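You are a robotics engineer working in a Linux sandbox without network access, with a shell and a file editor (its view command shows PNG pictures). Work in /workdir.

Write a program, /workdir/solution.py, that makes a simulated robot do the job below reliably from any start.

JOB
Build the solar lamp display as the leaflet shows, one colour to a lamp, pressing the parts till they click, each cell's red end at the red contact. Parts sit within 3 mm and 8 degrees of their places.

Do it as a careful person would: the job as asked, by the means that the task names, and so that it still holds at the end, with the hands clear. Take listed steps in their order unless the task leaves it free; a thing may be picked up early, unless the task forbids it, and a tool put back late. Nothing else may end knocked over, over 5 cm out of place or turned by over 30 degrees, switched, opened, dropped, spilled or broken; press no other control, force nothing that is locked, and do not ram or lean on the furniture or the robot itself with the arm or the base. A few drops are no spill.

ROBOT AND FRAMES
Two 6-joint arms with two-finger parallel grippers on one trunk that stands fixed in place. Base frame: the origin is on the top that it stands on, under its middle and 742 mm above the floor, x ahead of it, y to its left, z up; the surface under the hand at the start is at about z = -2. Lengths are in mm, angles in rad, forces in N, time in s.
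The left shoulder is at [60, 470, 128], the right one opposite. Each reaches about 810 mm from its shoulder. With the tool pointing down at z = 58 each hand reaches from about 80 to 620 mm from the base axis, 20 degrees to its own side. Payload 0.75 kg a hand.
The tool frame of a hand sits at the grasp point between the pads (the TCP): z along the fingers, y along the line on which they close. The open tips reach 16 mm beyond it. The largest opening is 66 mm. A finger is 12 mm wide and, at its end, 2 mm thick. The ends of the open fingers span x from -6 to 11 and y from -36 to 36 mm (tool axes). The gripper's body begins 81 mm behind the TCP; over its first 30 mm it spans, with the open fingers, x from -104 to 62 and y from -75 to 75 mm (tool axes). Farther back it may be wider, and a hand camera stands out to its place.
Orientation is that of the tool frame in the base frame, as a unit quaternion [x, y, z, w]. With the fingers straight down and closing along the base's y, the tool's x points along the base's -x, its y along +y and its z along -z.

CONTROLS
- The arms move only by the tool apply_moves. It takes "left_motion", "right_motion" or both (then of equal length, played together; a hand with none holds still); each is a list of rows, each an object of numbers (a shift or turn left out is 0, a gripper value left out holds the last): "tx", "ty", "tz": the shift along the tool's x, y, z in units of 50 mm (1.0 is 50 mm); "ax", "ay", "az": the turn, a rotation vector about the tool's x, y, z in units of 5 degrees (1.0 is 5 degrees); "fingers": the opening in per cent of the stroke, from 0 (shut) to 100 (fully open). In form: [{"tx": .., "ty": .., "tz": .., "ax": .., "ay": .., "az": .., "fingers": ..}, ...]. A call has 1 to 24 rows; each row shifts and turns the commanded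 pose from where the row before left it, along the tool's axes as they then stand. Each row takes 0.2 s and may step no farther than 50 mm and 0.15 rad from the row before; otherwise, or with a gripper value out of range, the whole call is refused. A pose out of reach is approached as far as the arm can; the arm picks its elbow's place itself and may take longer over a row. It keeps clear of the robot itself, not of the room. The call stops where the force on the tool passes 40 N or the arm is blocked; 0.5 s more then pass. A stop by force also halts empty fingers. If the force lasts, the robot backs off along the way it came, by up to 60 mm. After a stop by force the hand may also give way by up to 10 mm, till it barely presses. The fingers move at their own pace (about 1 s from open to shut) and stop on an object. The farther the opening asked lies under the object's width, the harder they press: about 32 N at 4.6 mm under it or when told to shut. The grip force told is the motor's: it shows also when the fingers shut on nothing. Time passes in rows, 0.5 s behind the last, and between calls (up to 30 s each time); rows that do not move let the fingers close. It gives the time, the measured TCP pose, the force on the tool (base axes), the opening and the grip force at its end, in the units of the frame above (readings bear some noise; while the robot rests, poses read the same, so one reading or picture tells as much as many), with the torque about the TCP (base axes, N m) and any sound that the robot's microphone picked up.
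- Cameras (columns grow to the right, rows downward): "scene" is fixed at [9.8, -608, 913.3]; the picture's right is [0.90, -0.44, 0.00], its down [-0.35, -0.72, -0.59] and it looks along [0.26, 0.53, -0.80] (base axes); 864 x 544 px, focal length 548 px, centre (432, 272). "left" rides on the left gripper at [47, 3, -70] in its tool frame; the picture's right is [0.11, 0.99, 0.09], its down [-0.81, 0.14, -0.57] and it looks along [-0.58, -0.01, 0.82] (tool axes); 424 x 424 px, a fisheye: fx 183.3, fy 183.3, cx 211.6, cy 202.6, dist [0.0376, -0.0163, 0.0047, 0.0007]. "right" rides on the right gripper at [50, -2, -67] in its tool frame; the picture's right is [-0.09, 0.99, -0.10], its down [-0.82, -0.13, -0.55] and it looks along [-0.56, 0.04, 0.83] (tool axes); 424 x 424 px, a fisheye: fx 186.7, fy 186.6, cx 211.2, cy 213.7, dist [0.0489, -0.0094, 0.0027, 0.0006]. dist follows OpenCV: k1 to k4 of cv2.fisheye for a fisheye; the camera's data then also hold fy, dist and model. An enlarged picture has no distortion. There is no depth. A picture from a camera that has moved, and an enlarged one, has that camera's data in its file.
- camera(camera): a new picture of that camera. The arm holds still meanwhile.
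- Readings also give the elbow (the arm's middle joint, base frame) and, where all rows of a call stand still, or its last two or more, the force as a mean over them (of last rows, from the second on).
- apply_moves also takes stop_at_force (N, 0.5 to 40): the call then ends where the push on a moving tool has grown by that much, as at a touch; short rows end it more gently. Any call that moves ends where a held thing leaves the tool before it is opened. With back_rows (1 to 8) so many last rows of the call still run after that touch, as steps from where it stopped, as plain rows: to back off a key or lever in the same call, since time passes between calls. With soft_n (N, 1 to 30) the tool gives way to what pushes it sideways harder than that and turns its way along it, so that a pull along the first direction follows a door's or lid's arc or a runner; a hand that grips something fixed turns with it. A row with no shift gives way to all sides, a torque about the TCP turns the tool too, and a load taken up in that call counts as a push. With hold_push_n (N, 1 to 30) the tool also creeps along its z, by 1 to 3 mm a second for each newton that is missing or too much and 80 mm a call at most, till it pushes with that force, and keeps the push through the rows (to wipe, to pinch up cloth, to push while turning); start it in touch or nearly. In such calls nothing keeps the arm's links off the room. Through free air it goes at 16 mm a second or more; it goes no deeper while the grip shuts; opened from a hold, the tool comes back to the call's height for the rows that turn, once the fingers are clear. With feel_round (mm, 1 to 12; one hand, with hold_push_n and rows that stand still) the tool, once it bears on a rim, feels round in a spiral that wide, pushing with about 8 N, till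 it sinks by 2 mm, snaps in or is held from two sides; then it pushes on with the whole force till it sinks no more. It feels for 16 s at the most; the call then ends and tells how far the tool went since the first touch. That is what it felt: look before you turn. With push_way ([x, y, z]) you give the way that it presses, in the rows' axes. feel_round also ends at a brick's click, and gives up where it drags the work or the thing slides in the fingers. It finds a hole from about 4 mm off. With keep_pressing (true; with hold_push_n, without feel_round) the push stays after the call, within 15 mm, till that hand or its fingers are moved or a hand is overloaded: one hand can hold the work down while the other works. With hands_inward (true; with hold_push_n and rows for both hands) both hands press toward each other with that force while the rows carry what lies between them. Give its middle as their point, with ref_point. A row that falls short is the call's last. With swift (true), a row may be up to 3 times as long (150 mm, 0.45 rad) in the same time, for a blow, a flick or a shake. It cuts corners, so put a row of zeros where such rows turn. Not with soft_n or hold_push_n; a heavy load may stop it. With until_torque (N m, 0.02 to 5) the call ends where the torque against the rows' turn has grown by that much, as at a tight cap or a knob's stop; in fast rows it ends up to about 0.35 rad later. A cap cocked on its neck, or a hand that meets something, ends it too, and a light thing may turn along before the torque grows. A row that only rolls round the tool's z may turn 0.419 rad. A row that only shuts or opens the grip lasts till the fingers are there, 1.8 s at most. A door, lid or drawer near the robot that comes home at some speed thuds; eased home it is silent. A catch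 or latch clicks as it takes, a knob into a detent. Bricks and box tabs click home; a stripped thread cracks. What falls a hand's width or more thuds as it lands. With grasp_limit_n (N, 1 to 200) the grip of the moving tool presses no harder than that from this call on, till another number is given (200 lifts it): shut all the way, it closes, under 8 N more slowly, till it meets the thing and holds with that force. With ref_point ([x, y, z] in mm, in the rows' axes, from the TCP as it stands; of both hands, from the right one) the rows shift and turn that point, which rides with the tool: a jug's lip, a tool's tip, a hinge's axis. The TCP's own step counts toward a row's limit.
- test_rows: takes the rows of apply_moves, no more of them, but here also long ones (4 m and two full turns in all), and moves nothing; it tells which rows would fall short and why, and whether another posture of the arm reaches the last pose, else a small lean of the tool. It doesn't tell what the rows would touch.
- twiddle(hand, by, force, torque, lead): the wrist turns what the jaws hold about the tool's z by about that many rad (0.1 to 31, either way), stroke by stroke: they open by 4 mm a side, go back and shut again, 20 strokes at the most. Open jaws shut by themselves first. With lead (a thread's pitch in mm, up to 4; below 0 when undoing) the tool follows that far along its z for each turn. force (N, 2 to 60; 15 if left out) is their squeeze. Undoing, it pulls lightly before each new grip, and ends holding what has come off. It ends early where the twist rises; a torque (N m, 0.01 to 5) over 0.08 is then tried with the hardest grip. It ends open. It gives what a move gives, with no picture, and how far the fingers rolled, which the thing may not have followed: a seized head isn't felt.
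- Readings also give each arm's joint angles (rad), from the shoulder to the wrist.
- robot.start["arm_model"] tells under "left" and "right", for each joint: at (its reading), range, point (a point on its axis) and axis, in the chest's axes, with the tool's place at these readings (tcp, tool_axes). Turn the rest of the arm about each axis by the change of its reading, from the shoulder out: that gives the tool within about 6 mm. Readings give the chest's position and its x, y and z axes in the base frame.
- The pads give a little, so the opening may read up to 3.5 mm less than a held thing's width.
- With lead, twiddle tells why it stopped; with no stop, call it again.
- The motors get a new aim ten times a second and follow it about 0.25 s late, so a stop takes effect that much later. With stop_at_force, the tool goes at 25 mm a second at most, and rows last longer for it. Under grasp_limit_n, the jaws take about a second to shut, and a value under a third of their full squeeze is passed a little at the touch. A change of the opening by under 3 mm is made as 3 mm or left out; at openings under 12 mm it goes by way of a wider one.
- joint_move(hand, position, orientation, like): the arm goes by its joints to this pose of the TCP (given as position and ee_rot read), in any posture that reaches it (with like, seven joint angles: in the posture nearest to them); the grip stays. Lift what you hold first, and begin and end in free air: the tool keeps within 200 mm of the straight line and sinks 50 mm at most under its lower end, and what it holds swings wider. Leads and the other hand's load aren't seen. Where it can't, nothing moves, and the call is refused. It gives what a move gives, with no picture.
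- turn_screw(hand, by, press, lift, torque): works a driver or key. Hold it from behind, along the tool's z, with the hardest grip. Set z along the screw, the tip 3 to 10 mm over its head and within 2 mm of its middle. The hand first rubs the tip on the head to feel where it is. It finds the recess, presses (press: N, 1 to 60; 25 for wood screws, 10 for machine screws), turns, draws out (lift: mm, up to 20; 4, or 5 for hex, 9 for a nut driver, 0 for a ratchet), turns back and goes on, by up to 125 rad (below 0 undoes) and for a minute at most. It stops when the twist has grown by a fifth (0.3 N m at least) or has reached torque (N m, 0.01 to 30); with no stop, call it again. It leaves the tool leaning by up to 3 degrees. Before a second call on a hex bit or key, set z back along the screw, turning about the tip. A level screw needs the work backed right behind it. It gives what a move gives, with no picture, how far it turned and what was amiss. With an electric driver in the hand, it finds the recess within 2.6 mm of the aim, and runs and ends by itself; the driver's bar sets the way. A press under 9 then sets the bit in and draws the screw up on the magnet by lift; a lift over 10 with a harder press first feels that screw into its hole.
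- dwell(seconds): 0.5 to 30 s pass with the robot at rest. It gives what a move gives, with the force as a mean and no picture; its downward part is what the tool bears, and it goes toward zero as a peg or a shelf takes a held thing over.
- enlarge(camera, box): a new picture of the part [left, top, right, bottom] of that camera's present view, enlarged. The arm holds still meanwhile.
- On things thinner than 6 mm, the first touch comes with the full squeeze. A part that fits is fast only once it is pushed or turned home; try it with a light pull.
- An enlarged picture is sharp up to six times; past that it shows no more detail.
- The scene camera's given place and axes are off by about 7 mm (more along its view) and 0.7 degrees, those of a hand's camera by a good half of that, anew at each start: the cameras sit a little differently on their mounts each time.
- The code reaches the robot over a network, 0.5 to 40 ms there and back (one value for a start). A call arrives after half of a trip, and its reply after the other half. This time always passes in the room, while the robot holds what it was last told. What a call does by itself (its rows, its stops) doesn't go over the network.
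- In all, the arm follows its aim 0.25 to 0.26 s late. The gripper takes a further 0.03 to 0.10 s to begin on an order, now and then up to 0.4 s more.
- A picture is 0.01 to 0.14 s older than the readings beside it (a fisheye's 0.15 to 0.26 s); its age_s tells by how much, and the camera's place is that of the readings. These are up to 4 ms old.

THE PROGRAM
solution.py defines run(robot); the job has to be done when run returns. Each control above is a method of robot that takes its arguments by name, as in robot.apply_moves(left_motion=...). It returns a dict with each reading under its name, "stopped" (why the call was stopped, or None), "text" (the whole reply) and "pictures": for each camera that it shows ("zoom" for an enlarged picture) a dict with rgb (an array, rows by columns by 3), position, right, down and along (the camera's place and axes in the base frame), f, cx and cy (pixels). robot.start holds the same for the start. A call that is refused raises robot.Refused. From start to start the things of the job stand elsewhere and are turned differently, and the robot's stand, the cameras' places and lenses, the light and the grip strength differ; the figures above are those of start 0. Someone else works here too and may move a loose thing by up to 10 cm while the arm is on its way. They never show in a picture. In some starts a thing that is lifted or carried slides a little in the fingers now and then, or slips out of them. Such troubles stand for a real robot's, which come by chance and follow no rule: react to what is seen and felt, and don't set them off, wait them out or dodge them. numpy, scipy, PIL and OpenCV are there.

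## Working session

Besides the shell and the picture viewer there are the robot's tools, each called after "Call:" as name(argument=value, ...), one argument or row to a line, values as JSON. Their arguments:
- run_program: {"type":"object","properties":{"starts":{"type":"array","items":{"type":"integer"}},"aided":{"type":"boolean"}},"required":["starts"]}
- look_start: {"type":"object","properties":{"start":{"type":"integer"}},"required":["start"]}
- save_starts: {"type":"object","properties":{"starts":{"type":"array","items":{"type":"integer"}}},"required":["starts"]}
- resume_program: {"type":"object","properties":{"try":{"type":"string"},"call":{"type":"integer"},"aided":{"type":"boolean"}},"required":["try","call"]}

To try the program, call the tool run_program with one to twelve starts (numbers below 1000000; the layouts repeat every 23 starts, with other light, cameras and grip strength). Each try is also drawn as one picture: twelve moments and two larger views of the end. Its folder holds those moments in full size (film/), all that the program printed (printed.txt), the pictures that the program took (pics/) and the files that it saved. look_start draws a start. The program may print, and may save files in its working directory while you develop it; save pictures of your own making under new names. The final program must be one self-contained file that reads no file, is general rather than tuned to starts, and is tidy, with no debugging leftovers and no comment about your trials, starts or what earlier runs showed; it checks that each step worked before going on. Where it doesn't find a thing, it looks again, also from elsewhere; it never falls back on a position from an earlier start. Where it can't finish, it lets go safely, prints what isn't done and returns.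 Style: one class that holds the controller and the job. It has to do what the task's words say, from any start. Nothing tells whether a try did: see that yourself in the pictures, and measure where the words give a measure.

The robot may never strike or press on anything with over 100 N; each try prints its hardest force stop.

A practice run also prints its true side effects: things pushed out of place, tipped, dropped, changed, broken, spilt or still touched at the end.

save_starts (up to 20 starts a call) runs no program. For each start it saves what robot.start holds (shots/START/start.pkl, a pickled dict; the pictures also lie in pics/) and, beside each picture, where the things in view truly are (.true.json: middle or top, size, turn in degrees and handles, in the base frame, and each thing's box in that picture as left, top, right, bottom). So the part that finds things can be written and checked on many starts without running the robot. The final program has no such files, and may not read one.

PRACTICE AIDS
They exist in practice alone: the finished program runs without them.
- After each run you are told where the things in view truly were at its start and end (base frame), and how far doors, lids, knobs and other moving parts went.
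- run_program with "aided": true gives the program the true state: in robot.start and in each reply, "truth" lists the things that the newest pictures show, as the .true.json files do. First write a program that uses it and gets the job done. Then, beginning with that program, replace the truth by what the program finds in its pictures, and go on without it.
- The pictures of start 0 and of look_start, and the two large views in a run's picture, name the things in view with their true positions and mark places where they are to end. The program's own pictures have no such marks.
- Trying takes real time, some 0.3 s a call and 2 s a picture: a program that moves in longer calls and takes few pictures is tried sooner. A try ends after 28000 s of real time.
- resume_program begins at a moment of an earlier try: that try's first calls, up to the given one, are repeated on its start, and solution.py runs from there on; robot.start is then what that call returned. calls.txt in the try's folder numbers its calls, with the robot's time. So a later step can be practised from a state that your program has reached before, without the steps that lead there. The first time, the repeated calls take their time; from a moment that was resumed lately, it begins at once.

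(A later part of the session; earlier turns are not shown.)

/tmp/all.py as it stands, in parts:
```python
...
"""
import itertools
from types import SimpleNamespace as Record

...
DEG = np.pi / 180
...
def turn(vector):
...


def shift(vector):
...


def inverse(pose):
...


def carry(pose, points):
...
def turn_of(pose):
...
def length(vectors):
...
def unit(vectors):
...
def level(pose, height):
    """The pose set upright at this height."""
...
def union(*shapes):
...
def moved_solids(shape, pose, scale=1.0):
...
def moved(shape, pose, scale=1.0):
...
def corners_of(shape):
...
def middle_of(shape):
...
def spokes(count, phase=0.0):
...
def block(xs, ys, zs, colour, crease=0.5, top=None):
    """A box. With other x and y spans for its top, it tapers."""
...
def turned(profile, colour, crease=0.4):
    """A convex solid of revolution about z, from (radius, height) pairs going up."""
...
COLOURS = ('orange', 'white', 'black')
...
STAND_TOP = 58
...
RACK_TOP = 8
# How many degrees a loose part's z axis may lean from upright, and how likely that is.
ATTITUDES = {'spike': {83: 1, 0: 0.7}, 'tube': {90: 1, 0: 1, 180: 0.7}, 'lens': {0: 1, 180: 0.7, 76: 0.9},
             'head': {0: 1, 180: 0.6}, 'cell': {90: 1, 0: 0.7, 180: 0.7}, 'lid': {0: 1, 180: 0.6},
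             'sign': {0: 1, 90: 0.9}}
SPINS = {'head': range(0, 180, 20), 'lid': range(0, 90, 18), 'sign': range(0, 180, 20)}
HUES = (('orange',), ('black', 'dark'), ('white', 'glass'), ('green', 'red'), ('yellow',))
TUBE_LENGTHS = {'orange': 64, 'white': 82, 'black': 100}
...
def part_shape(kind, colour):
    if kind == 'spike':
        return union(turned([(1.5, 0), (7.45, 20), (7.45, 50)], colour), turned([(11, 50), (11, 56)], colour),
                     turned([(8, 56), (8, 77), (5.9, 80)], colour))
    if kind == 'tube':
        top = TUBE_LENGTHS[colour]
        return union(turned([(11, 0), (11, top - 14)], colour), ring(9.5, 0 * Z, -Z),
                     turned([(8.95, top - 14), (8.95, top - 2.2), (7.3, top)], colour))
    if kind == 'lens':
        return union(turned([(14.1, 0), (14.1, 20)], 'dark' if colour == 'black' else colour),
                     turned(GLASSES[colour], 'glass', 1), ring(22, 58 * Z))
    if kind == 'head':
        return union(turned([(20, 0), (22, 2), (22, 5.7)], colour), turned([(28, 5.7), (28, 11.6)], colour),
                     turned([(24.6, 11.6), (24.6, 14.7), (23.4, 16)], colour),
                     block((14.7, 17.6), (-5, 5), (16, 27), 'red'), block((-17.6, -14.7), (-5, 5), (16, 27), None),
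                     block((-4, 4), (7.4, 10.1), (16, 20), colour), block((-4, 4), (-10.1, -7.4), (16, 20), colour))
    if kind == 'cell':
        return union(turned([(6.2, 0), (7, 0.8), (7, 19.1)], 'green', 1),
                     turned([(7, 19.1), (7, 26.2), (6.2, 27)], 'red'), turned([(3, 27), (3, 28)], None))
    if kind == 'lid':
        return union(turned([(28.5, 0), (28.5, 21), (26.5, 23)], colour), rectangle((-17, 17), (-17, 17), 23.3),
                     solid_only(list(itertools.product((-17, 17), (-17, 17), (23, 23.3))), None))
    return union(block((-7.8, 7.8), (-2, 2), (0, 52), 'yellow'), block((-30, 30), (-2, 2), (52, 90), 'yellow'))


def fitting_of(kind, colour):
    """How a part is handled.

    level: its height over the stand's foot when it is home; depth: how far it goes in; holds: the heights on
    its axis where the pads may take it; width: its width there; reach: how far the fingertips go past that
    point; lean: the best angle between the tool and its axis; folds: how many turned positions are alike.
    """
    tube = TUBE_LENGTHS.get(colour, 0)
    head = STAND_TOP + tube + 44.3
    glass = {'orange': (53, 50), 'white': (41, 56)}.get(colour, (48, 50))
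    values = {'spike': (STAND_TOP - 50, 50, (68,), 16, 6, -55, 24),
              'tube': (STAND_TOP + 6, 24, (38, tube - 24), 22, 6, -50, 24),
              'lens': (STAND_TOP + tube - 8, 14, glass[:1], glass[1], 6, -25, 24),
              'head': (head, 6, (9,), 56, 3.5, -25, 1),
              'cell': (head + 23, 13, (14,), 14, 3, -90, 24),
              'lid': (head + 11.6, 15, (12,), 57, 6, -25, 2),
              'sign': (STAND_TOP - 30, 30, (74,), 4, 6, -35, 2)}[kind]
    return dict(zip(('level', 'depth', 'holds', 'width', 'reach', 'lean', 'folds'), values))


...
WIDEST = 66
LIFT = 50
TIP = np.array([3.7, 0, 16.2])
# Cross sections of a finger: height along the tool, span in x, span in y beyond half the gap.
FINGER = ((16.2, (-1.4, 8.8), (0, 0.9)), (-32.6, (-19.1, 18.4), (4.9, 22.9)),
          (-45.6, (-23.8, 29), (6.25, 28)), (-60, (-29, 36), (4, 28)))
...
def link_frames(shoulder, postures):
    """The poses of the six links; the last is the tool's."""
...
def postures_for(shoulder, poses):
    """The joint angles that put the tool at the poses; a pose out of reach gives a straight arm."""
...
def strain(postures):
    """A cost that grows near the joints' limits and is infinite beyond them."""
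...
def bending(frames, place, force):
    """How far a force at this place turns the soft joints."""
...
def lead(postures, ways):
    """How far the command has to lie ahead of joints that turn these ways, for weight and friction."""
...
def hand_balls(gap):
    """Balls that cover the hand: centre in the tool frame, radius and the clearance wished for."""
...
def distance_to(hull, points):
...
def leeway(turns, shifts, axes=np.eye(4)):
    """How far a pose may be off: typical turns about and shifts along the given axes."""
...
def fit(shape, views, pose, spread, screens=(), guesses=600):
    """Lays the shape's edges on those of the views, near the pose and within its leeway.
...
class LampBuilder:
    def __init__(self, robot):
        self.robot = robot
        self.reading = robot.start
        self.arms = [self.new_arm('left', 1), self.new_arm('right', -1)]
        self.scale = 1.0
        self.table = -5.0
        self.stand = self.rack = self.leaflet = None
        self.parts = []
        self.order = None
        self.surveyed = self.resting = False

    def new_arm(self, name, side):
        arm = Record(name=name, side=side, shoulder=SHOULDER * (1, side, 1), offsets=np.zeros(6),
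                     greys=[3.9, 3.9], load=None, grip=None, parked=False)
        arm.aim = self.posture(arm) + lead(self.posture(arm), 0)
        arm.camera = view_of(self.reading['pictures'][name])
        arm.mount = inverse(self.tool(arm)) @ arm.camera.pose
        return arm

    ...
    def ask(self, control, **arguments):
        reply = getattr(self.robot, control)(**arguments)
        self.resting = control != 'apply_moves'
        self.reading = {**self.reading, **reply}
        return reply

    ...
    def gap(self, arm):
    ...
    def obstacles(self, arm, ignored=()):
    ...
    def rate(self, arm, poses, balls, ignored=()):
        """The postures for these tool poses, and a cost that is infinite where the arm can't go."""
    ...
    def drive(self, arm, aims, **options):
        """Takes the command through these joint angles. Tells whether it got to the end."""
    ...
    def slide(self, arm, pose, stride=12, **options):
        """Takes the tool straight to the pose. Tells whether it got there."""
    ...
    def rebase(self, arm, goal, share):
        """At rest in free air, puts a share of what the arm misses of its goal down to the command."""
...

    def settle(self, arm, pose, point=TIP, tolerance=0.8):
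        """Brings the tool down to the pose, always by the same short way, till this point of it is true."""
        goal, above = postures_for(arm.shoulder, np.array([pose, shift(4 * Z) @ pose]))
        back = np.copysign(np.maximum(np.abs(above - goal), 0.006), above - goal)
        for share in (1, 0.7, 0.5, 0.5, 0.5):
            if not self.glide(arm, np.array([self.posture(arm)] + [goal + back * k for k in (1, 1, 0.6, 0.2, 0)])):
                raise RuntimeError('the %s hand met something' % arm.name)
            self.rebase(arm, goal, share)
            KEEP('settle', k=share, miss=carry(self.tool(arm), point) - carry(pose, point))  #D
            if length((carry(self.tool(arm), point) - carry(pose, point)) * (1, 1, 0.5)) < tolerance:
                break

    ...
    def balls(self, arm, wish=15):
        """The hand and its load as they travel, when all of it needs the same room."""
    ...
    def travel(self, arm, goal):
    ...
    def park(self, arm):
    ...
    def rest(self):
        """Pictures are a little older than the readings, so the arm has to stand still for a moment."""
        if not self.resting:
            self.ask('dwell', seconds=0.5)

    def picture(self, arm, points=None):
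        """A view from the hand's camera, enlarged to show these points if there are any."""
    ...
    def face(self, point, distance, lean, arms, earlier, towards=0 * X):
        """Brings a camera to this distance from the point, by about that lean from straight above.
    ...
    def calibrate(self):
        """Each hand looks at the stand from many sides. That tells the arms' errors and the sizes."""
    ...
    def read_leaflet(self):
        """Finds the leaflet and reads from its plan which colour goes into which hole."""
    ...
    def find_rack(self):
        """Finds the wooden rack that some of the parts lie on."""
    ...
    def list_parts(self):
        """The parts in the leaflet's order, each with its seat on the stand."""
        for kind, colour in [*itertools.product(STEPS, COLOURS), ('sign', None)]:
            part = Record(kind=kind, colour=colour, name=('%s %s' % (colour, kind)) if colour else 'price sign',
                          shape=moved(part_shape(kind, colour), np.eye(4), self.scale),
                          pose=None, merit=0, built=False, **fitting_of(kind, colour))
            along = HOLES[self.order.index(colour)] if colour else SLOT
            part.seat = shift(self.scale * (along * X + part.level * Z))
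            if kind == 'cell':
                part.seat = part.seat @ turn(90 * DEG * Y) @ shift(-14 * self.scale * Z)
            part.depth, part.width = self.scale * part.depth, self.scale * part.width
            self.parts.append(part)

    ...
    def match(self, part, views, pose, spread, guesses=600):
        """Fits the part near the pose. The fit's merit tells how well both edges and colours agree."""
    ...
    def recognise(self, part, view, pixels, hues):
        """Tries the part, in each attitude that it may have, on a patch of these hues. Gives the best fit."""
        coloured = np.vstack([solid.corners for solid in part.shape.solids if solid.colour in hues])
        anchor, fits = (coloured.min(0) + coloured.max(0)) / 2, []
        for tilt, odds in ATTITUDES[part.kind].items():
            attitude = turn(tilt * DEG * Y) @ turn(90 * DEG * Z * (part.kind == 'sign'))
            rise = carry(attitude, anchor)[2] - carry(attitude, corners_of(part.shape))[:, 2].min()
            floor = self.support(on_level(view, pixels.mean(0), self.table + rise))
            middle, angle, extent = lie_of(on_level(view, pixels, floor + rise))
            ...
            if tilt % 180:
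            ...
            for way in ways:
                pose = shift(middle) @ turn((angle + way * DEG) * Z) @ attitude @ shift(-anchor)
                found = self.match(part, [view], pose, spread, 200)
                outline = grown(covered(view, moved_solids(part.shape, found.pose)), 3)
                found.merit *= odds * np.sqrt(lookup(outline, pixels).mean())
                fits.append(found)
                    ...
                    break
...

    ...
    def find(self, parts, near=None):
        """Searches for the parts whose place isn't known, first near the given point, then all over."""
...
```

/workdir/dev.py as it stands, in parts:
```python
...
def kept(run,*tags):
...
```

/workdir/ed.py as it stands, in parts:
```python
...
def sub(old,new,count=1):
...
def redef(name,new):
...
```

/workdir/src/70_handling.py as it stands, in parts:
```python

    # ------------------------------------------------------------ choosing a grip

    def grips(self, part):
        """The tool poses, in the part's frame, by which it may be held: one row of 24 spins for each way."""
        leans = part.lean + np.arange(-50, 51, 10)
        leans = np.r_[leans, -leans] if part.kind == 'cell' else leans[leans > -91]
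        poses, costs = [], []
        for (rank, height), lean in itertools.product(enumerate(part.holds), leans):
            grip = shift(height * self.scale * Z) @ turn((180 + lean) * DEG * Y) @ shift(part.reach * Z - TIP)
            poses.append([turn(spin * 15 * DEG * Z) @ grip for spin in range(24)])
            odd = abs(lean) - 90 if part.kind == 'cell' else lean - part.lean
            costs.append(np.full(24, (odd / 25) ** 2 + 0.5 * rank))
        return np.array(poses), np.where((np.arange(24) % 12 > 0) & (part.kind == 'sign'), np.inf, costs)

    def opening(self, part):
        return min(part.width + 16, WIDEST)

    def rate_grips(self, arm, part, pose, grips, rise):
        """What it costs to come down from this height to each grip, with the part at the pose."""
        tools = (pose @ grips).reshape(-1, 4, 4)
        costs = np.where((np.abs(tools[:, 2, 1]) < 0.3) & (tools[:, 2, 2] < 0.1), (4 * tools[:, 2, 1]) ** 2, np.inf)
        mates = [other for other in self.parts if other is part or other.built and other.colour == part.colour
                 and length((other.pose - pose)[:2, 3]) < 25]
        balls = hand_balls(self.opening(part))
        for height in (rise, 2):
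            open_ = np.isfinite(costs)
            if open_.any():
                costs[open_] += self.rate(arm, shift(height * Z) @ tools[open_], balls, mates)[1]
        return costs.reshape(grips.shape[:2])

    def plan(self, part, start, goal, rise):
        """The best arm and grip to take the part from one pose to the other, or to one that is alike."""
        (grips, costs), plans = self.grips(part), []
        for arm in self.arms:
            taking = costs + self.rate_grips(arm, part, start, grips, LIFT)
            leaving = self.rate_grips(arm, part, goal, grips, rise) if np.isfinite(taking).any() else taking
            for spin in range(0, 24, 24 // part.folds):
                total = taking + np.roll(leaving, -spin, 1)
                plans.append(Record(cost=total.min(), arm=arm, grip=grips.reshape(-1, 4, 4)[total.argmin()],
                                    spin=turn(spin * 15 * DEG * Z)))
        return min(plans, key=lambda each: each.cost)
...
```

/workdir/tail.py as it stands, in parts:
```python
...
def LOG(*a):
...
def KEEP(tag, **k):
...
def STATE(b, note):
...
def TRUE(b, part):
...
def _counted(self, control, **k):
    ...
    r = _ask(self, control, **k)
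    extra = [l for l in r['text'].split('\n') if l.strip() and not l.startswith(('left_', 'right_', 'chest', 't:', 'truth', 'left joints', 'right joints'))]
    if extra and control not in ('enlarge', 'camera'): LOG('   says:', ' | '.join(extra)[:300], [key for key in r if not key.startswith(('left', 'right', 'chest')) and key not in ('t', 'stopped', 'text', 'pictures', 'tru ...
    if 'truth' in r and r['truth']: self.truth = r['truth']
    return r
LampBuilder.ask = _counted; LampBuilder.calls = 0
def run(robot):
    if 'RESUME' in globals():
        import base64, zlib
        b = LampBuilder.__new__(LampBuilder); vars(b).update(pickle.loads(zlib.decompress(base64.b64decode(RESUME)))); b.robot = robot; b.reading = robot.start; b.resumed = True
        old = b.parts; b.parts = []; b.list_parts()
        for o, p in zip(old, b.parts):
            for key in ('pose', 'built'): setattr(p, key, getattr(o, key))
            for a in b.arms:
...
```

```bash
cd /workdir && export OPENBLAS_NUM_THREADS=1 && cat > /tmp/e.py <<'EOF'
from ed import *
sub("turned([(24.6, 11.6), (24.6, 14.7), (23.4, 16)], colour)","turned([(24.6, 11.6), (24.6, 14.7), (22.8, 16)], colour)")
sub("block((14.7, 17.6), (-5, 5), (16, 27), 'red'), block((-17.6, -14.7), (-5, 5), (16, 27), None)","block((14.7, 17.9), (-5, 5), (16, 28), 'red'), block((-17.9, -14.7), (-5, 5), (16, 28), None)")
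sub('''# How many degrees a loose part's z axis may lean from upright, and how likely that is.
ATTITUDES = {'spike': {83: 1, 0: 0.7}, 'tube': {90: 1, 0: 1, 180: 0.7}, 'lens': {0: 1, 180: 0.7, 76: 0.9},
             'head': {0: 1, 180: 0.6}, 'cell': {90: 1, 0: 0.7, 180: 0.7}, 'lid': {0: 1, 180: 0.6},
             'sign': {0: 1, 90: 0.9}}
''','')
redef('fitting_of','''def hold_at(height, width, reach, lean, cost=0.0, leans=range(-145, 146, 10), across=0 * Z, final=True):
    """A way to hold a part.

    The pads close on its axis at this height, and their tips go past that point by the reach. Leans are the
    angles in degrees between tool and axis; lean is the best. Only a final hold can seat the part.
    """
    return Record(height=height, width=width, reach=reach, lean=lean, cost=cost, leans=leans,
                  across=turn(across), final=final)


def fitting_of(kind, colour):
    """How a part is handled.

    level: its height over the stand's foot when it is home; depth: how far it goes in; folds: how many of its
    turned positions are alike; tilts: how many degrees it may be from upright when loose, and how likely
    that is; rests: the tilts at which it may be put down.
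    """
    tube = TUBE_LENGTHS.get(colour, 0)
    head = STAND_TOP + tube + 44.3
    if kind == 'spike':
        return dict(level=STAND_TOP - 50, depth=50, folds=24, tilts={83: 1, 95: 1, 0: 0.7}, rests=(83,),
                    holds=[hold_at(68, 16, 6, -55), hold_at(38, 15, 4, -75, 3, final=False)])
    if kind == 'tube':
        return dict(level=STAND_TOP + 6, depth=24, folds=24, tilts={90: 1, 0: 1, 180: 0.7}, rests=(90,),
                    holds=[hold_at(36, 22, 6, -50), hold_at(tube - 22, 22, 6, -50, 0.7), hold_at(18, 22, 5, -50, 1.5)])
    if kind == 'lens':
        height, width, lying = {'orange': (53, 50, 78), 'white': (41, 56, 71), 'black': (48, 50, 90)}[colour]
        return dict(level=STAND_TOP + tube - 8, depth=14, folds=24, tilts={0: 1, 180: 0.7, lying: 0.9},
                    rests=(0, lying), holds=[hold_at(height, width, 6, -25)])
    if kind == 'head':
        return dict(level=head, depth=6, folds=1, tilts={0: 1, 180: 0.6}, rests=(0, 180),
                    holds=[hold_at(9, 56, 3.5, -25)])
    if kind == 'cell':
        leans = [*range(-140, -39, 10), *range(40, 141, 10)]
        return dict(level=head + 23, depth=13, folds=24, tilts={90: 1, 0: 0.7, 180: 0.7}, rests=(90,),
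                    holds=[*(hold_at(14 + off, 14, 3.5, 90, abs(off) / 3, leans) for off in (0, -6, 6)),
                           hold_at(14, 28, 3.5, 0, 3, (0,), 90 * DEG * X, False)])
    if kind == 'lid':
        return dict(level=head + 11.6, depth=15, folds=2, tilts={0: 1, 180: 0.6, 90: 0.6}, rests=(0, 180),
                    holds=[hold_at(12, 57, 6, -25)])
    return dict(level=STAND_TOP - 30, depth=30, folds=2, tilts={0: 1, 90: 0.9}, rests=(90,),
                holds=[hold_at(72, 4, 6, -35, leans=range(-85, 86, 10)),
                       hold_at(39, 15.6, 1, -70, 6, (-75, -65, 65, 75), 90 * DEG * Z)])


def resting(part, tilt, angle, place):
    """The pose of a part that lies at this tilt and heading, with its middle over the place."""
    pose = turn(angle * Z) @ turn(tilt * DEG * Y) @ turn(90 * DEG * Z * (part.kind == 'sign'))
    below = np.r_[carry(pose, middle_of(part.shape))[:2], carry(pose, corners_of(part.shape))[:, 2].min()]
    return shift(place - below) @ pose
''')
sub('''        for tilt, odds in ATTITUDES[part.kind].items():
            attitude = turn(tilt * DEG * Y) @ turn(90 * DEG * Z * (part.kind == 'sign'))
            rise = carry(attitude, anchor)[2] - carry(attitude, corners_of(part.shape))[:, 2].min()
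''','''        for tilt, odds in part.tilts.items():
            rise = carry(resting(part, tilt, 0, 0 * Z), anchor)[2]
''')
sub('''                pose = shift(middle) @ turn((angle + way * DEG) * Z) @ attitude @ shift(-anchor)
                found = self.match(part, [view], pose, spread, 200)
''','''                pose = resting(part, tilt, angle + way * DEG, 0 * Z)
                found = self.match(part, [view], shift(middle - carry(pose, anchor)) @ pose, spread, 200)
''')
sub("pose=None, merit=0, built=False, **fitting_of(kind, colour))","pose=None, last=None, snapped=False, built=False, **fitting_of(kind, colour))")
sub("            part.depth, part.width = self.scale * part.depth, self.scale * part.width\n","            part.depth *= self.scale\n")
sub("self.surveyed = self.resting = False","self.surveyed = self.still = self.snap = False")
sub("        self.resting = control != 'apply_moves'\n","        self.still = control != 'apply_moves'\n        self.snap |= any(sound in str(reply.get('heard')) for sound in ('snap', 'click'))\n")
sub("if not self.resting:","if not self.still:")
sub("load=None, grip=None, parked=False)","load=None, grip=None, plan=None, parked=False)")
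sub("def settle(self, arm, pose, point=TIP, tolerance=0.8):","def settle(self, arm, pose, point, tolerance):")
sub('''        goal, above = postures_for(arm.shoulder, np.array([pose, shift(4 * Z) @ pose]))
''','''        if length(carry(self.tool(arm), point) - carry(pose, point)) > 10:
            self.slide(arm, shift(4 * Z) @ pose)
        goal, above = postures_for(arm.shoulder, np.array([pose, shift(4 * Z) @ pose]))
''')
sub("for share in (1, 0.7, 0.5, 0.5, 0.5):","for share in (1, 0.8) + 6 * (0.6,):")
open('src/70_handling.py','w').write('''
    # ------------------------------------------------------------ choosing a grip

    def grips(self, part, hold):
        """The tool's poses in the part's frame for a hold, a row of 24 spins for each lean, and their costs."""
        poses = np.array([shift(hold.height * self.scale * Z) @ hold.across @ turn((180 + lean) * DEG * Y)
                          @ shift(hold.reach * Z - TIP) for lean in hold.leans])
        odd = (np.abs(hold.leans) if part.kind == 'cell' else np.array(hold.leans)) - hold.lean
        costs = np.minimum((odd / 25) ** 2, 4 + np.abs(odd) / 25)[:, None] + np.zeros(24)
        if part.kind == 'sign':
            costs[:, np.arange(24) % 12 > 0] = np.inf
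        return SPIN_STEPS @ poses[:, None], costs

    def rate_grips(self, arm, part, pose, grips, opening, rise):
        """What it costs to come down from this height to each grip, with the part at the pose."""
        sunk = max(self.table - carry(pose, corners_of(part.shape))[:, 2].min(), 0)
        tools = (shift(sunk * Z) @ pose @ grips).reshape(-1, 4, 4)
        roll = np.abs(tools[:, 2, 1])
        mates = [other for other in self.parts if other.built and length((other.pose - pose)[:2, 3]) < 25]
        costs = np.where((roll < (0.3 if mates else 0.6)) & (tools[:, 2, 2] < 0.6), (4 * roll) ** 2, np.inf)
        for height in (1, rise):
            left = np.isfinite(costs)
            if left.any():
                costs[left] += self.rate(arm, shift(height * Z) @ tools[left], hand_balls(opening), [part] + mates)[1]
        return costs.reshape(grips.shape[:-2])

    def plan(self, part, start, spot, known):
        """The best arm and grip to take the part from a pose to a spot on the table or, with none, to its seat."""
        goal, rise = (self.stand.pose @ part.seat, part.depth + 25) if spot is None else (spot, LIFT)
        best = Record(cost=np.inf)
        for hold, margin, arm in itertools.product(part.holds, (16, 8), self.arms):
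            width, extra = hold.width * self.scale, hold.cost + 1.5 * (margin < 16)
            if extra >= best.cost or spot is None and not hold.final or margin < 16 and width > 40:
                continue
            (grips, costs), opening = self.grips(part, hold), min(width + margin, WIDEST)

            def rated(pose, height):
                key = (id(hold), margin, arm.name, pose.tobytes())
                if key not in known:
                    known[key] = self.rate_grips(arm, part, pose, grips, opening, height)
                return known[key]

            costs = extra + costs + rated(start, LIFT)
            if costs.min() < best.cost:
                costs += np.min([np.roll(rated(goal, rise), spin, 1) for spin in range(0, 24, 24 // part.folds)], 0)
            if costs.min() < best.cost:
                best = Record(cost=costs.min(), arm=arm, grip=grips.reshape(-1, 4, 4)[costs.argmin()],
                              width=width, opening=opening, spot=spot)
        return best

    def free_spots(self, part):
        """Poses in which the part could be put down, on the clearest patches of the table."""
        places = np.array(list(itertools.product(range(120, 561, 20), range(-440, 441, 20), [self.table])))
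        room = np.min([distance_to(hull, places + 10 * Z) for hull in self.obstacles(None, [part])[1:]], 0)
        room -= length(corners_of(part.shape) - middle_of(part.shape)).max()
        worth = np.where(room > 15, np.minimum(room, 70) - 0.15 * length(places - (250, 0, 0)), -np.inf)
        spots = []
        for _ in range(5):
            if np.isfinite(worth.max()):
                place = places[worth.argmax()]
                worth[length(places - place) < 150] = -np.inf
                spots += [resting(part, tilt, angle * DEG, place) for tilt in part.rests
                          for angle in range(0, 360, 30 if tilt % 180 or part.folds < 24 else 360)]
        return spots

    def choose(self, part):
        """The plan for the part: straight to its seat, or first to a spot where it can be taken better."""
        known = {}
        best = self.plan(part, part.pose, None, known)
        for spot in self.free_spots(part) if best.cost > DETOUR else ():
            first = self.plan(part, part.pose, spot, known)
            first.cost += DETOUR
            if first.cost < best.cost:
                first.cost += min(self.plan(part, spot, None, known).cost, 50)
                best = min(best, first, key=lambda each: each.cost)
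        return best

    # ------------------------------------------------------------ taking and carrying a part

    def close_up(self, arm, part, pose, margin):
        points = carry(pose, corners_of(part.shape))
        return self.picture(arm, points + margin * unit(points - points.mean(0)))

    def lose(self, part, pose, trouble):
        part.pose, part.last = None, carry(pose, middle_of(part.shape))
        raise RuntimeError('the %s %s' % (part.name, trouble))

    def lift(self, arm, height):
        """Raises the hand straight up, as far towards this height as the arm reaches."""
        poses = np.array([shift(share * height * Z) @ self.tool(arm) for share in (1, 0.8, 0.6, 0.4)])
        return self.slide(arm, poses[np.argmax(np.isfinite(strain(postures_for(arm.shoulder, poses))))], 8)

    def check_hold(self, arm):
        """Makes sure that the fingers still have their load between them."""
        part, width = arm.load, arm.plan.width
        if not max(width - 5, 1) < self.gap(arm) < width + 3:
            pose, arm.load = self.tool(arm) @ inverse(arm.grip), None
            self.grip(arm, arm.plan.opening)
            self.lift(arm, LIFT)
            self.lose(part, pose, 'is not in the fingers')

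    def pick(self, part, plan):
        """Looks at the part twice on the way down to it, takes it and lifts it."""
        arm, views, expected = plan.arm, [], part.pose
        self.grip(arm, plan.opening)
        self.travel(arm, postures_for(arm.shoulder, shift(LIFT * Z) @ part.pose @ plan.grip))
        for spread in (leeway(2 * DEG, 3), leeway(1 * DEG, 1.5)):
            views.insert(0, self.close_up(arm, part, part.pose, 15))
            found = self.match(part, views[:1], part.pose, spread)
            KEEP('pick', view=views[0], part=part.name, pose=found.pose)  #D
            LOG('  see', round(found.score, 2), round(found.merit, 2), found.pivot, (found.pose - part.pose)[:3, 3], turn_of(found.pose @ inverse(part.pose)) / DEG)  #D
            if found.score < 0.4 or found.merit < 0.25:
                self.lift(arm, LIFT * (len(views) - 1))
                self.lose(part, part.pose, 'is not where it was')
            part.pose = self.match(part, views, found.pose, leeway(1 * DEG, 1.5), 50).pose
            goal = part.pose @ plan.grip
            if length((goal - expected @ plan.grip) @ (0, 0, -50, 1)) > 14:
                self.lift(arm, LIFT * (len(views) - 1))
                raise RuntimeError('the %s lies a little differently' % part.name)
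            if len(views) == 1:
                clear = carry(part.pose, corners_of(part.shape))[:, 2].max() - carry(goal, TIP)[2] + 6
                self.settle(arm, shift(min(clear, LIFT) * Z) @ goal, TIP, 0.5 + (plan.opening - plan.width) / 20)
        self.slide(arm, goal, 6)
        LOG('  down', carry(self.tool(arm), TIP) - carry(goal, TIP))  #D
        if 1.8 < length(carry(self.tool(arm), TIP) - carry(goal, TIP)) < 5:
            self.rebase(arm, postures_for(arm.shoulder, goal), 0.7)
            self.slide(arm, shift(3 * Z) @ goal)
            self.slide(arm, goal)
        if length(carry(self.tool(arm), TIP) - carry(goal, TIP)) > 4:
            self.lift(arm, LIFT)
            raise RuntimeError('the fingers did not get round the %s' % part.name)
        self.grip(arm, 0)
        grip = inverse(part.pose) @ self.tool(arm)
        arm.grip = grip @ shift((inverse(grip) @ plan.grip)[1, 3] * Y)
        arm.load, arm.plan, part.pose, part.snapped = part, plan, None, False
        LOG('  gap', self.gap(arm), round(plan.width, 1), self.reading[arm.name + '_grasp_force'], carry(self.tool(arm), TIP) - carry(goal, TIP))  #D
        self.check_hold(arm)
        if not self.lift(arm, max(LIFT, part.depth + 15)):
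            raise RuntimeError('the %s did not come up' % part.name)
        self.check_hold(arm)

    def bring(self, arm, goal, rise, aside=False):
        """Carries the load to this height over the goal. Gives the spin with which it is to arrive.

        With aside, a load that would hide the goal from the camera stops short of it.
        """
        part = arm.load
        spins = SPIN_STEPS[::24 // part.folds]
        costs = self.rate_grips(arm, part, goal, spins @ arm.grip, arm.plan.opening, rise)
        costs += 0.1 * length(postures_for(arm.shoulder, goal @ spins @ arm.grip) - self.posture(arm))
        if not np.isfinite(costs.min()):
            raise RuntimeError('the %s cannot get there in this grip' % part.name)
        tool = shift(rise * Z) @ goal @ spins[costs.argmin()] @ arm.grip
        steep = unit((tool @ arm.mount)[:3, 3] - carry(tool, TIP))[2]
        step = aside * np.clip(110 * (steep - 0.62), 0, 45) * unit(-tool[:3, 0] * (1, 1, 0))
        postures, rates = self.rate(arm, np.array([shift(share * step) @ tool for share in (1, 0.5, 0)]),
                                    self.balls(arm, 10))
        self.travel(arm, postures[np.argmin(np.minimum(rates, (9, 9, 3)) + (0, 1, 2))])
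        return spins[costs.argmin()]

    def view_load(self, arm):
        """Measures how the part lies in the hand."""
        self.rest()
        self.check_hold(arm)
        part, tool = arm.load, self.tool(arm)
        held = tool @ inverse(arm.grip)
        view = self.close_up(arm, part, held, 10)
        fits = [fit(part.shape, [view], held, leeway(np.array([1.5, 3 * wide, 1.5]) * DEG,
                                                     (2 * wide, 0.6, 2 * wide), tool), (), 600 * wide)
                for wide in (1, 3)]
        found = fits[int(fits[1].score > fits[0].score + 0.06)]
        KEEP('held', view=view, part=part.name, pose=found.pose)  #D
        LOG('  held', round(found.score, 2), (found.pivot - carry(held, middle_of(part.shape))) @ tool[:3, :3], turn_of(found.pose @ inverse(held)) @ tool[:3, :3] / DEG)  #D
        if found.score < 0.3:
            raise RuntimeError('the %s is not seen well in the hand' % part.name)
        arm.grip = inverse(found.pose) @ tool
        if length(turn_of(found.pose @ inverse(held))) > 6 * DEG:
            raise RuntimeError('the %s has slid in the fingers' % part.name)

    def release(self, arm):
        """Takes the push off the arm and opens the fingers."""
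        posture = self.posture(arm)
        self.drive(arm, [posture - arm.offsets + lead(posture, 0)])
        self.grip(arm, arm.plan.opening)
        arm.load.pose, arm.load = self.tool(arm) @ inverse(arm.grip), None

    def put_down(self, arm, spot=None):
        """Sets the load on the table, at the given spot or at the one that suits its grip best."""
        if spot is None:
            spins = SPIN_STEPS[::24 // arm.load.folds] @ arm.grip
            spot = min(self.free_spots(arm.load),
                       key=lambda each: self.rate_grips(arm, arm.load, each, spins, arm.plan.opening, 30).min())
        spot = spot @ self.bring(arm, spot, 30)
        with contextlib.suppress(RuntimeError):
            self.view_load(arm)
        if arm.load:
            self.settle(arm, shift(10 * Z) @ spot @ arm.grip, TIP, 3)
            self.slide(arm, shift(-3 * Z) @ spot @ arm.grip, 3)
            self.release(arm)
            self.lift(arm, LIFT)

    # ------------------------------------------------------------ seating a part

    def display(self, colours=COLOURS):
        """The shape of the stand with what is built of these lamps."""
        return union(self.stand.shape, *(moved(part.shape, part.seat) for part in self.parts
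                                         if part.built and part.colour in colours))

    def follow_stand(self, arm):
        """Finds the stand again from high above, in case it has been moved."""
        earlier = []
        for _ in range(3):
            self.face(carry(self.stand.pose, STAND_TOP * Z), 430, 25 * DEG, [arm], earlier)
            view, pose = self.picture(arm), self.stand.pose
            for spread in (leeway(np.array([0.3, 0.3, 10]) * DEG, (45, 45, 2)), leeway(0.5 * DEG, 4)):
                found = fit(self.display(), [view], pose, spread, guesses=12000)
                pose = found.pose
            LOG('  follow stand', round(found.score, 2), (pose - self.stand.pose)[:3, 3])  #D
            if found.score > 0.4:
                self.stand.pose = level(pose, self.table)
                for part in self.parts:
                    part.pose = self.stand.pose @ part.seat if part.built else part.pose
                return

    def view_seat(self, arm):
        """Gives the seat of the load as this hand sees it: first by the whole stand, then by the seat itself."""
        part = arm.load
        screens = moved_solids(part.shape, self.tool(arm) @ inverse(arm.grip))
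        mouth = carry(part.seat, middle_of(part.shape)) * (1, 1, 0) + (part.seat[2, 3] + part.depth) * Z
        view = self.picture(arm)
        whole = fit(self.display(), [view], self.stand.pose, leeway(0.7 * DEG, 2.5), screens, 1500)
        KEEP('whole', view=view, part=part.name, pose=whole.pose)  #D
        view = self.picture(arm, carry(whole.pose, mouth + 38 * np.vstack([spokes(8), 0.3 * Z, -Z])))
        lamp = self.display([part.colour])
        near = length(lamp.points - mouth) < 50
        lamp.points, lamp.vectors, lamp.crease = lamp.points[near], lamp.vectors[near], lamp.crease[near]
        close = fit(lamp, [view], whole.pose, leeway(0.2 * DEG, 1.2), screens)
        KEEP('local', view=view, part=part.name, pose=close.pose, shape=lamp, held=self.tool(arm) @ inverse(arm.grip))  #D
        LOG('  seat', round(whole.score, 2), round(close.score, 2), close.count, carry(whole.pose, mouth) - carry(self.stand.pose, mouth), turn_of(whole.pose @ inverse(self.stand.pose)) / DEG, carry(close.pose, mouth) - carry(whole.pose, mouth))  #D
        if whole.score < 0.35 or close.score < 0.25:
            self.follow_stand(arm)
            raise RuntimeError('the seat of the %s was not seen' % part.name)
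        return close.pose @ part.seat

    def press(self, arm, give):
        """Presses down harder and harder till it clicks, the hand sinks by more than the give, or it is too hard."""
        aim, start = arm.aim, carry(self.tool(arm), TIP)
        for force in range(6, 49, 6):
            place = carry(self.tool(arm), TIP)
            if self.snap or start[2] - place[2] > give or length(np.array(self.reading[arm.name + '_force'])) > 33:
                break
            if not self.drive(arm, [aim + bending(link_frames(arm.shoulder, self.posture(arm)), place, -force * Z)]):
                break
        LOG('  press', self.snap, force - 6, self.reading[arm.name + '_force'], carry(self.tool(arm), TIP) - start)  #D

    def push_home(self, arm, part, seat):
        """Presses a part that sits loose in its seat with the fingertips; on a lens they bear inside the rim."""
        points = carry(seat, corners_of(part.shape))
        top = np.r_[carry(seat, middle_of(part.shape))[:2], points[:, 2].max()]
        self.lift(arm, max(top[2] + 14 - carry(self.tool(arm), TIP)[2], 0))
        self.grip(arm, 32 * self.scale * (part.kind == 'lens'))
        tool = self.tool(arm)
        corner = TIP if part.kind == 'lens' else TIP - 5 * np.clip(5 * tool[2, 0], -1, 1) * X
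        touch = shift(top - carry(tool, corner)) @ tool
        self.settle(arm, shift(8 * Z) @ touch, corner, 1.2)
        self.slide(arm, shift((-9 if part.kind == 'lens' else 0) * Z) @ touch, 3)
        self.press(arm, 7)

    def insert(self, arm):
        """Lines the load up over its seat, lowers it, presses it till it clicks and lets go."""
        part = arm.load
        spin = self.bring(arm, self.stand.pose @ part.seat, part.depth + 22, True)
        tolerance = 0.6 if part.kind == 'sign' else 1.1
        nose = middle_of(part.shape) * (part.kind == 'cell')

        def tool_at(height):
            return shift(height * Z) @ seat @ spin @ arm.grip

        def offset():
            return carry(self.tool(arm) @ inverse(arm.grip), nose) - carry(seat, nose)

        for _ in range(2):
            self.view_load(arm)
            seat = self.view_seat(arm)
            aside = length(offset()[:2])
            if aside > tolerance or offset()[2] > part.depth + 12:
                self.settle(arm, tool_at(part.depth + 8), carry(inverse(arm.grip), nose), tolerance)
            if aside > 12 and part.kind != 'cell':
                break
        LOG('  hover', offset() - part.depth * Z)  #D
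        self.snap = False
        self.slide(arm, tool_at(max(part.depth - 7, 0)), 4)
        LOG('  enter', offset(), self.reading[arm.name + '_force'])  #D
        if self.snap or offset()[2] < part.depth - 2.5:
            self.slide(arm, tool_at(0), 4)
            LOG('  down', offset(), self.reading[arm.name + '_force'])  #D
            self.press(arm, offset()[2] + 2.5)
        if not self.snap and offset()[2] > (6 if part.kind == 'cell' else 3):
            self.lift(arm, part.depth + 15 - offset()[2])
            raise RuntimeError('the %s did not go into its seat' % part.name)
        self.release(arm)
        if not self.snap:
            self.push_home(arm, part, seat)
        part.snapped = self.snap
        self.lift(arm, 45)
        self.inspect(arm, part, seat)

    def inspect(self, arm, part, seat):
        """Looks whether the part is at its seat. It is built if it has clicked and is seen to be home."""
        view = self.close_up(arm, part, seat, 15)
        fits = [self.match(part, [view], shift(rise * Z) @ seat, leeway(2 * DEG, (1.5, 1.5, 1.5 + rise)))
                for rise in (0, part.depth / 3)]
        found = fits[int(fits[1].score > fits[0].score + 0.1)]
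        miss = found.pivot - carry(seat, middle_of(part.shape))
        KEEP('after', view=view, part=part.name, pose=found.pose)  #D
        LOG('  after', round(found.score, 2), round(found.merit, 2), miss, turn_of(found.pose @ inverse(seat)) / DEG)  #D
        if found.score < 0.35:
            self.lose(part, seat, 'is not seen at its seat')
        part.built = part.snapped and length(miss) < 4 and length(turn_of(found.pose @ inverse(seat))) < 7 * DEG
        part.pose = self.stand.pose @ part.seat if part.built else found.pose

    # ------------------------------------------------------------ the job

    def relocate(self, part):
        """Looks for a part that is missing: at its seat if it was last there, near its last place, then all over."""
        seat, earlier = self.stand.pose @ part.seat, []
        middle = carry(seat, middle_of(part.shape))
        while part.pose is None and part.last is not None and length(part.last - middle) < 90 and len(earlier) < 2:
            arm = self.face(middle, 200, 45 * DEG, self.arms, earlier)
            with contextlib.suppress(RuntimeError):
                self.inspect(arm, part, seat)
        self.find([part], part.last)
        if part.pose is None:
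            raise LookupError('the %s was not found' % part.name)

    def fetch(self, part):
        """Takes the part up; of the cells, the one that is easiest to take."""
        alike = [other for other in self.parts if other is part
                 or other.kind == part.kind == 'cell' and not other.built and other.pose is not None]
        plan, other = min(((self.choose(other), other) for other in alike), key=lambda each: each[0].cost)
        part.pose, other.pose = other.pose, part.pose
        LOG(part.name, 'cost', round(plan.cost, 1), *((plan.arm.name, 'lean', round(np.arctan2(plan.grip[2, 0], -plan.grip[2, 2]) / DEG), 'open', round(plan.opening), 'RELAY %s' % plan.spot[:3, 3] if plan.spot is not None else '') if plan.cost < np.inf else ()))  #D
        if not np.isfinite(plan.cost):
            raise LookupError('no hand can take the %s' % part.name)
        self.pick(part, plan)

    def build(self, part):
        """Works on the part till it is home. After each mishap it goes on from what it then finds."""
        mishaps = 0
        for _ in range(24):
            arm = next((arm for arm in self.arms if arm.load), None)
            try:
                if arm and mishaps:
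                    self.ask('dwell', seconds=1.5)
                    self.check_hold(arm)
                if arm and (arm.plan.spot is not None or mishaps >= 4):
                    self.put_down(arm, None if mishaps else arm.plan.spot)
                elif arm:
                    self.insert(arm)
                elif part.pose is None:
                    self.relocate(part)
                else:
                    mishaps = 0
                    self.fetch(part)
            except RuntimeError as trouble:
                print('Trying again: %s.' % trouble)
                LOG('TROUBLE', trouble)  #D
                mishaps += 1
            if part.built:
                TRUE(self, part); STATE(self, part.name)  #D
                return
        raise LookupError('the %s could not be seated' % part.name)

    def withdraw(self):
        """Puts down what the hands still hold and takes them clear of the display."""
        for arm in self.arms:
            for _ in range(3):
                with contextlib.suppress(RuntimeError, self.robot.Refused):
                    if arm.load:
                        self.put_down(arm)
                    self.park(arm)

    def work(self):
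        try:
            if not self.surveyed:
                self.calibrate()
                self.read_leaflet()
                self.find_rack()
                self.list_parts()
                self.find(self.parts)
                self.surveyed = True
                STATE(self, 'surveyed')  #D
            for part in self.parts:
                if not part.built:
                    self.build(part)
        except (RuntimeError, LookupError, self.robot.Refused) as trouble:
            print('Stopping: %s.' % trouble)
            LOG('STOPPING', traceback.format_exc())  #D
        self.withdraw()
        missing = [part.name for part in self.parts if not part.built] if self.parts else ['the whole display']
        print('Not done: %s.' % ', '.join(missing) if missing else 'The display is built.')
''')
sub("import itertools\n","import contextlib\nimport itertools\n")
sub("LIFT = 50\n","LIFT = 50\nDETOUR = 5\nSPIN_STEPS = np.array([turn(step * 15 * DEG * Z) for step in range(24)])\n")
EOF
python /tmp/e.py
python - <<'EOF'
s=open('/workdir/tail.py').read()
s=s.replace("""    if 'truth' in r and r['truth']: self.truth = r['truth']
""","""    if 'truth' in r and r['truth']:
        self.truth = r['truth']; seen = vars(self).setdefault('seen', {}); busy = [p for p in self.parts if not p.built][:1]
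        for t in self.truth:
            if 'stand' in t['name']: self.true_stand = t
            n = t['name'].replace(' lamp ', ' ')
            if 'cell' in n: continue
            if n in seen and length(np.subtract(t['centre'], seen[n]['centre'])) > 1.9 and not (busy and busy[0].name == n and (busy[0].pose is None or busy[0].snapped)): LOG('   MOVED', n, seen[n]['centre'], t['centre'], t['tilt']); seen[n] = t
            if n not in seen or (busy and busy[0].name == n): seen[n] = t
""").replace("LOG('   says:', ' | '.join(extra)[:300], [key for key in r if not key.startswith(('left', 'right', 'chest')) and key not in ('t', 'stopped', 'text', 'pictures', 'truth')])","LOG('   says:', ' | '.join(extra)[:300])").replace("'truth', 'left joints'","'truth', 'heard: snap', 'left joints'").replace("('pose', 'built')","('pose', 'built')")
open('/workdir/tail.py','w').write(s)
EOF
cat > st.py <<'EOF'
from dev import *
import traceback
def load(run,call=None):
    S=[k for k in kept(run,'state') if call in(None,k.call)][0].state
    b=LampBuilder.__new__(LampBuilder); vars(b).update(S); old=b.parts; b.parts=[]; b.list_parts()
    for o,p in zip(old,b.parts): p.pose,p.built=o.pose,o.built
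    return b
def describe(pl): return 'inf' if pl.cost==np.inf else '%.1f %s lean %d open %d %s'%(pl.cost,pl.arm.name,round(np.arctan2(pl.grip[2,0],-pl.grip[2,2])/DEG),pl.opening,'' if pl.spot is None else 'RELAY %s tilt %d'%(pl.spot[:3,3],np.arccos(pl.spot[2,2].clip(-1,1))/DEG))
if __name__=='__main__':
  for run in sys.argv[1:]:
    b=load(run)
    for p in b.parts:
        if p.pose is not None: t=time.time(); pl=b.choose(p); print(p.name,describe(pl),'%.1fs'%(time.time()-t))
        p.built=True; p.pose=b.stand.pose@p.seat
EOF
python st.py 016_start4 016_start10
```

```text
orange spike 3.6 left lean -75 open 32  0.0s
white spike 3.2 left lean -65 open 32  0.1s
black spike 1.7 left lean -65 open 32  0.1s
orange tube 0.4 left lean -65 open 38  0.0s
white tube 0.0 left lean -55 open 38  0.1s
black tube 0.0 left lean -55 open 38  0.1s
orange lens 0.0 right lean -25 open 66  0.1s
white lens 0.0 right lean -25 open 66  0.1s
orange head 0.0 right lean -25 open 66  0.1s
white head 0.1 right lean -25 open 66  0.1s
black head 1.0 right lean -45 open 66  0.0s
orange cell 1.9 left lean 110 open 30  0.0s
white cell 9.2 left lean 60 open 30 RELAY [167.02 152.17  -0.52] tilt 90 2.0s
black cell 0.1 left lean -90 open 30  0.0s
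orange lid 0.0 right lean -25 open 66  0.1s
white lid 0.1 right lean -25 open 66  0.1s
black lid 1.6 right lean -45 open 66  0.0s
price sign inf 0.6s
orange spike 2.1 left lean -75 open 30  0.1s
white spike 0.3 left lean -65 open 30  0.1s
black spike 0.0 left lean -55 open 30  0.1s
orange tube 0.0 left lean -55 open 36  0.1s
white tube 1.6 left lean -75 open 36  0.1s
black tube 0.0 left lean -55 open 36  0.1s
orange lens 0.0 right lean -25 open 62  0.1s
white lens 0.2 right lean -35 open 66  0.0s
orange head 0.0 right lean -25 open 66  0.1s
white head 0.0 left lean -25 open 66  0.1s
black head 5.0 right lean -25 open 66 RELAY [160.   -80.    -6.99] tilt 0 2.3s
orange cell 0.3 left lean 100 open 28  0.0s
white cell 0.0 left lean 90 open 28  0.0s
black cell 9.6 left lean 0 open 41 RELAY [167.06 -40.    -0.52] tilt 90 0.8s
orange lid 0.0 left lean -25 open 66  0.1s
white lid 0.2 right lean -35 open 66  0.1s
black lid 2.0 left lean -45 open 66  0.1s
price sign inf 0.8s
```

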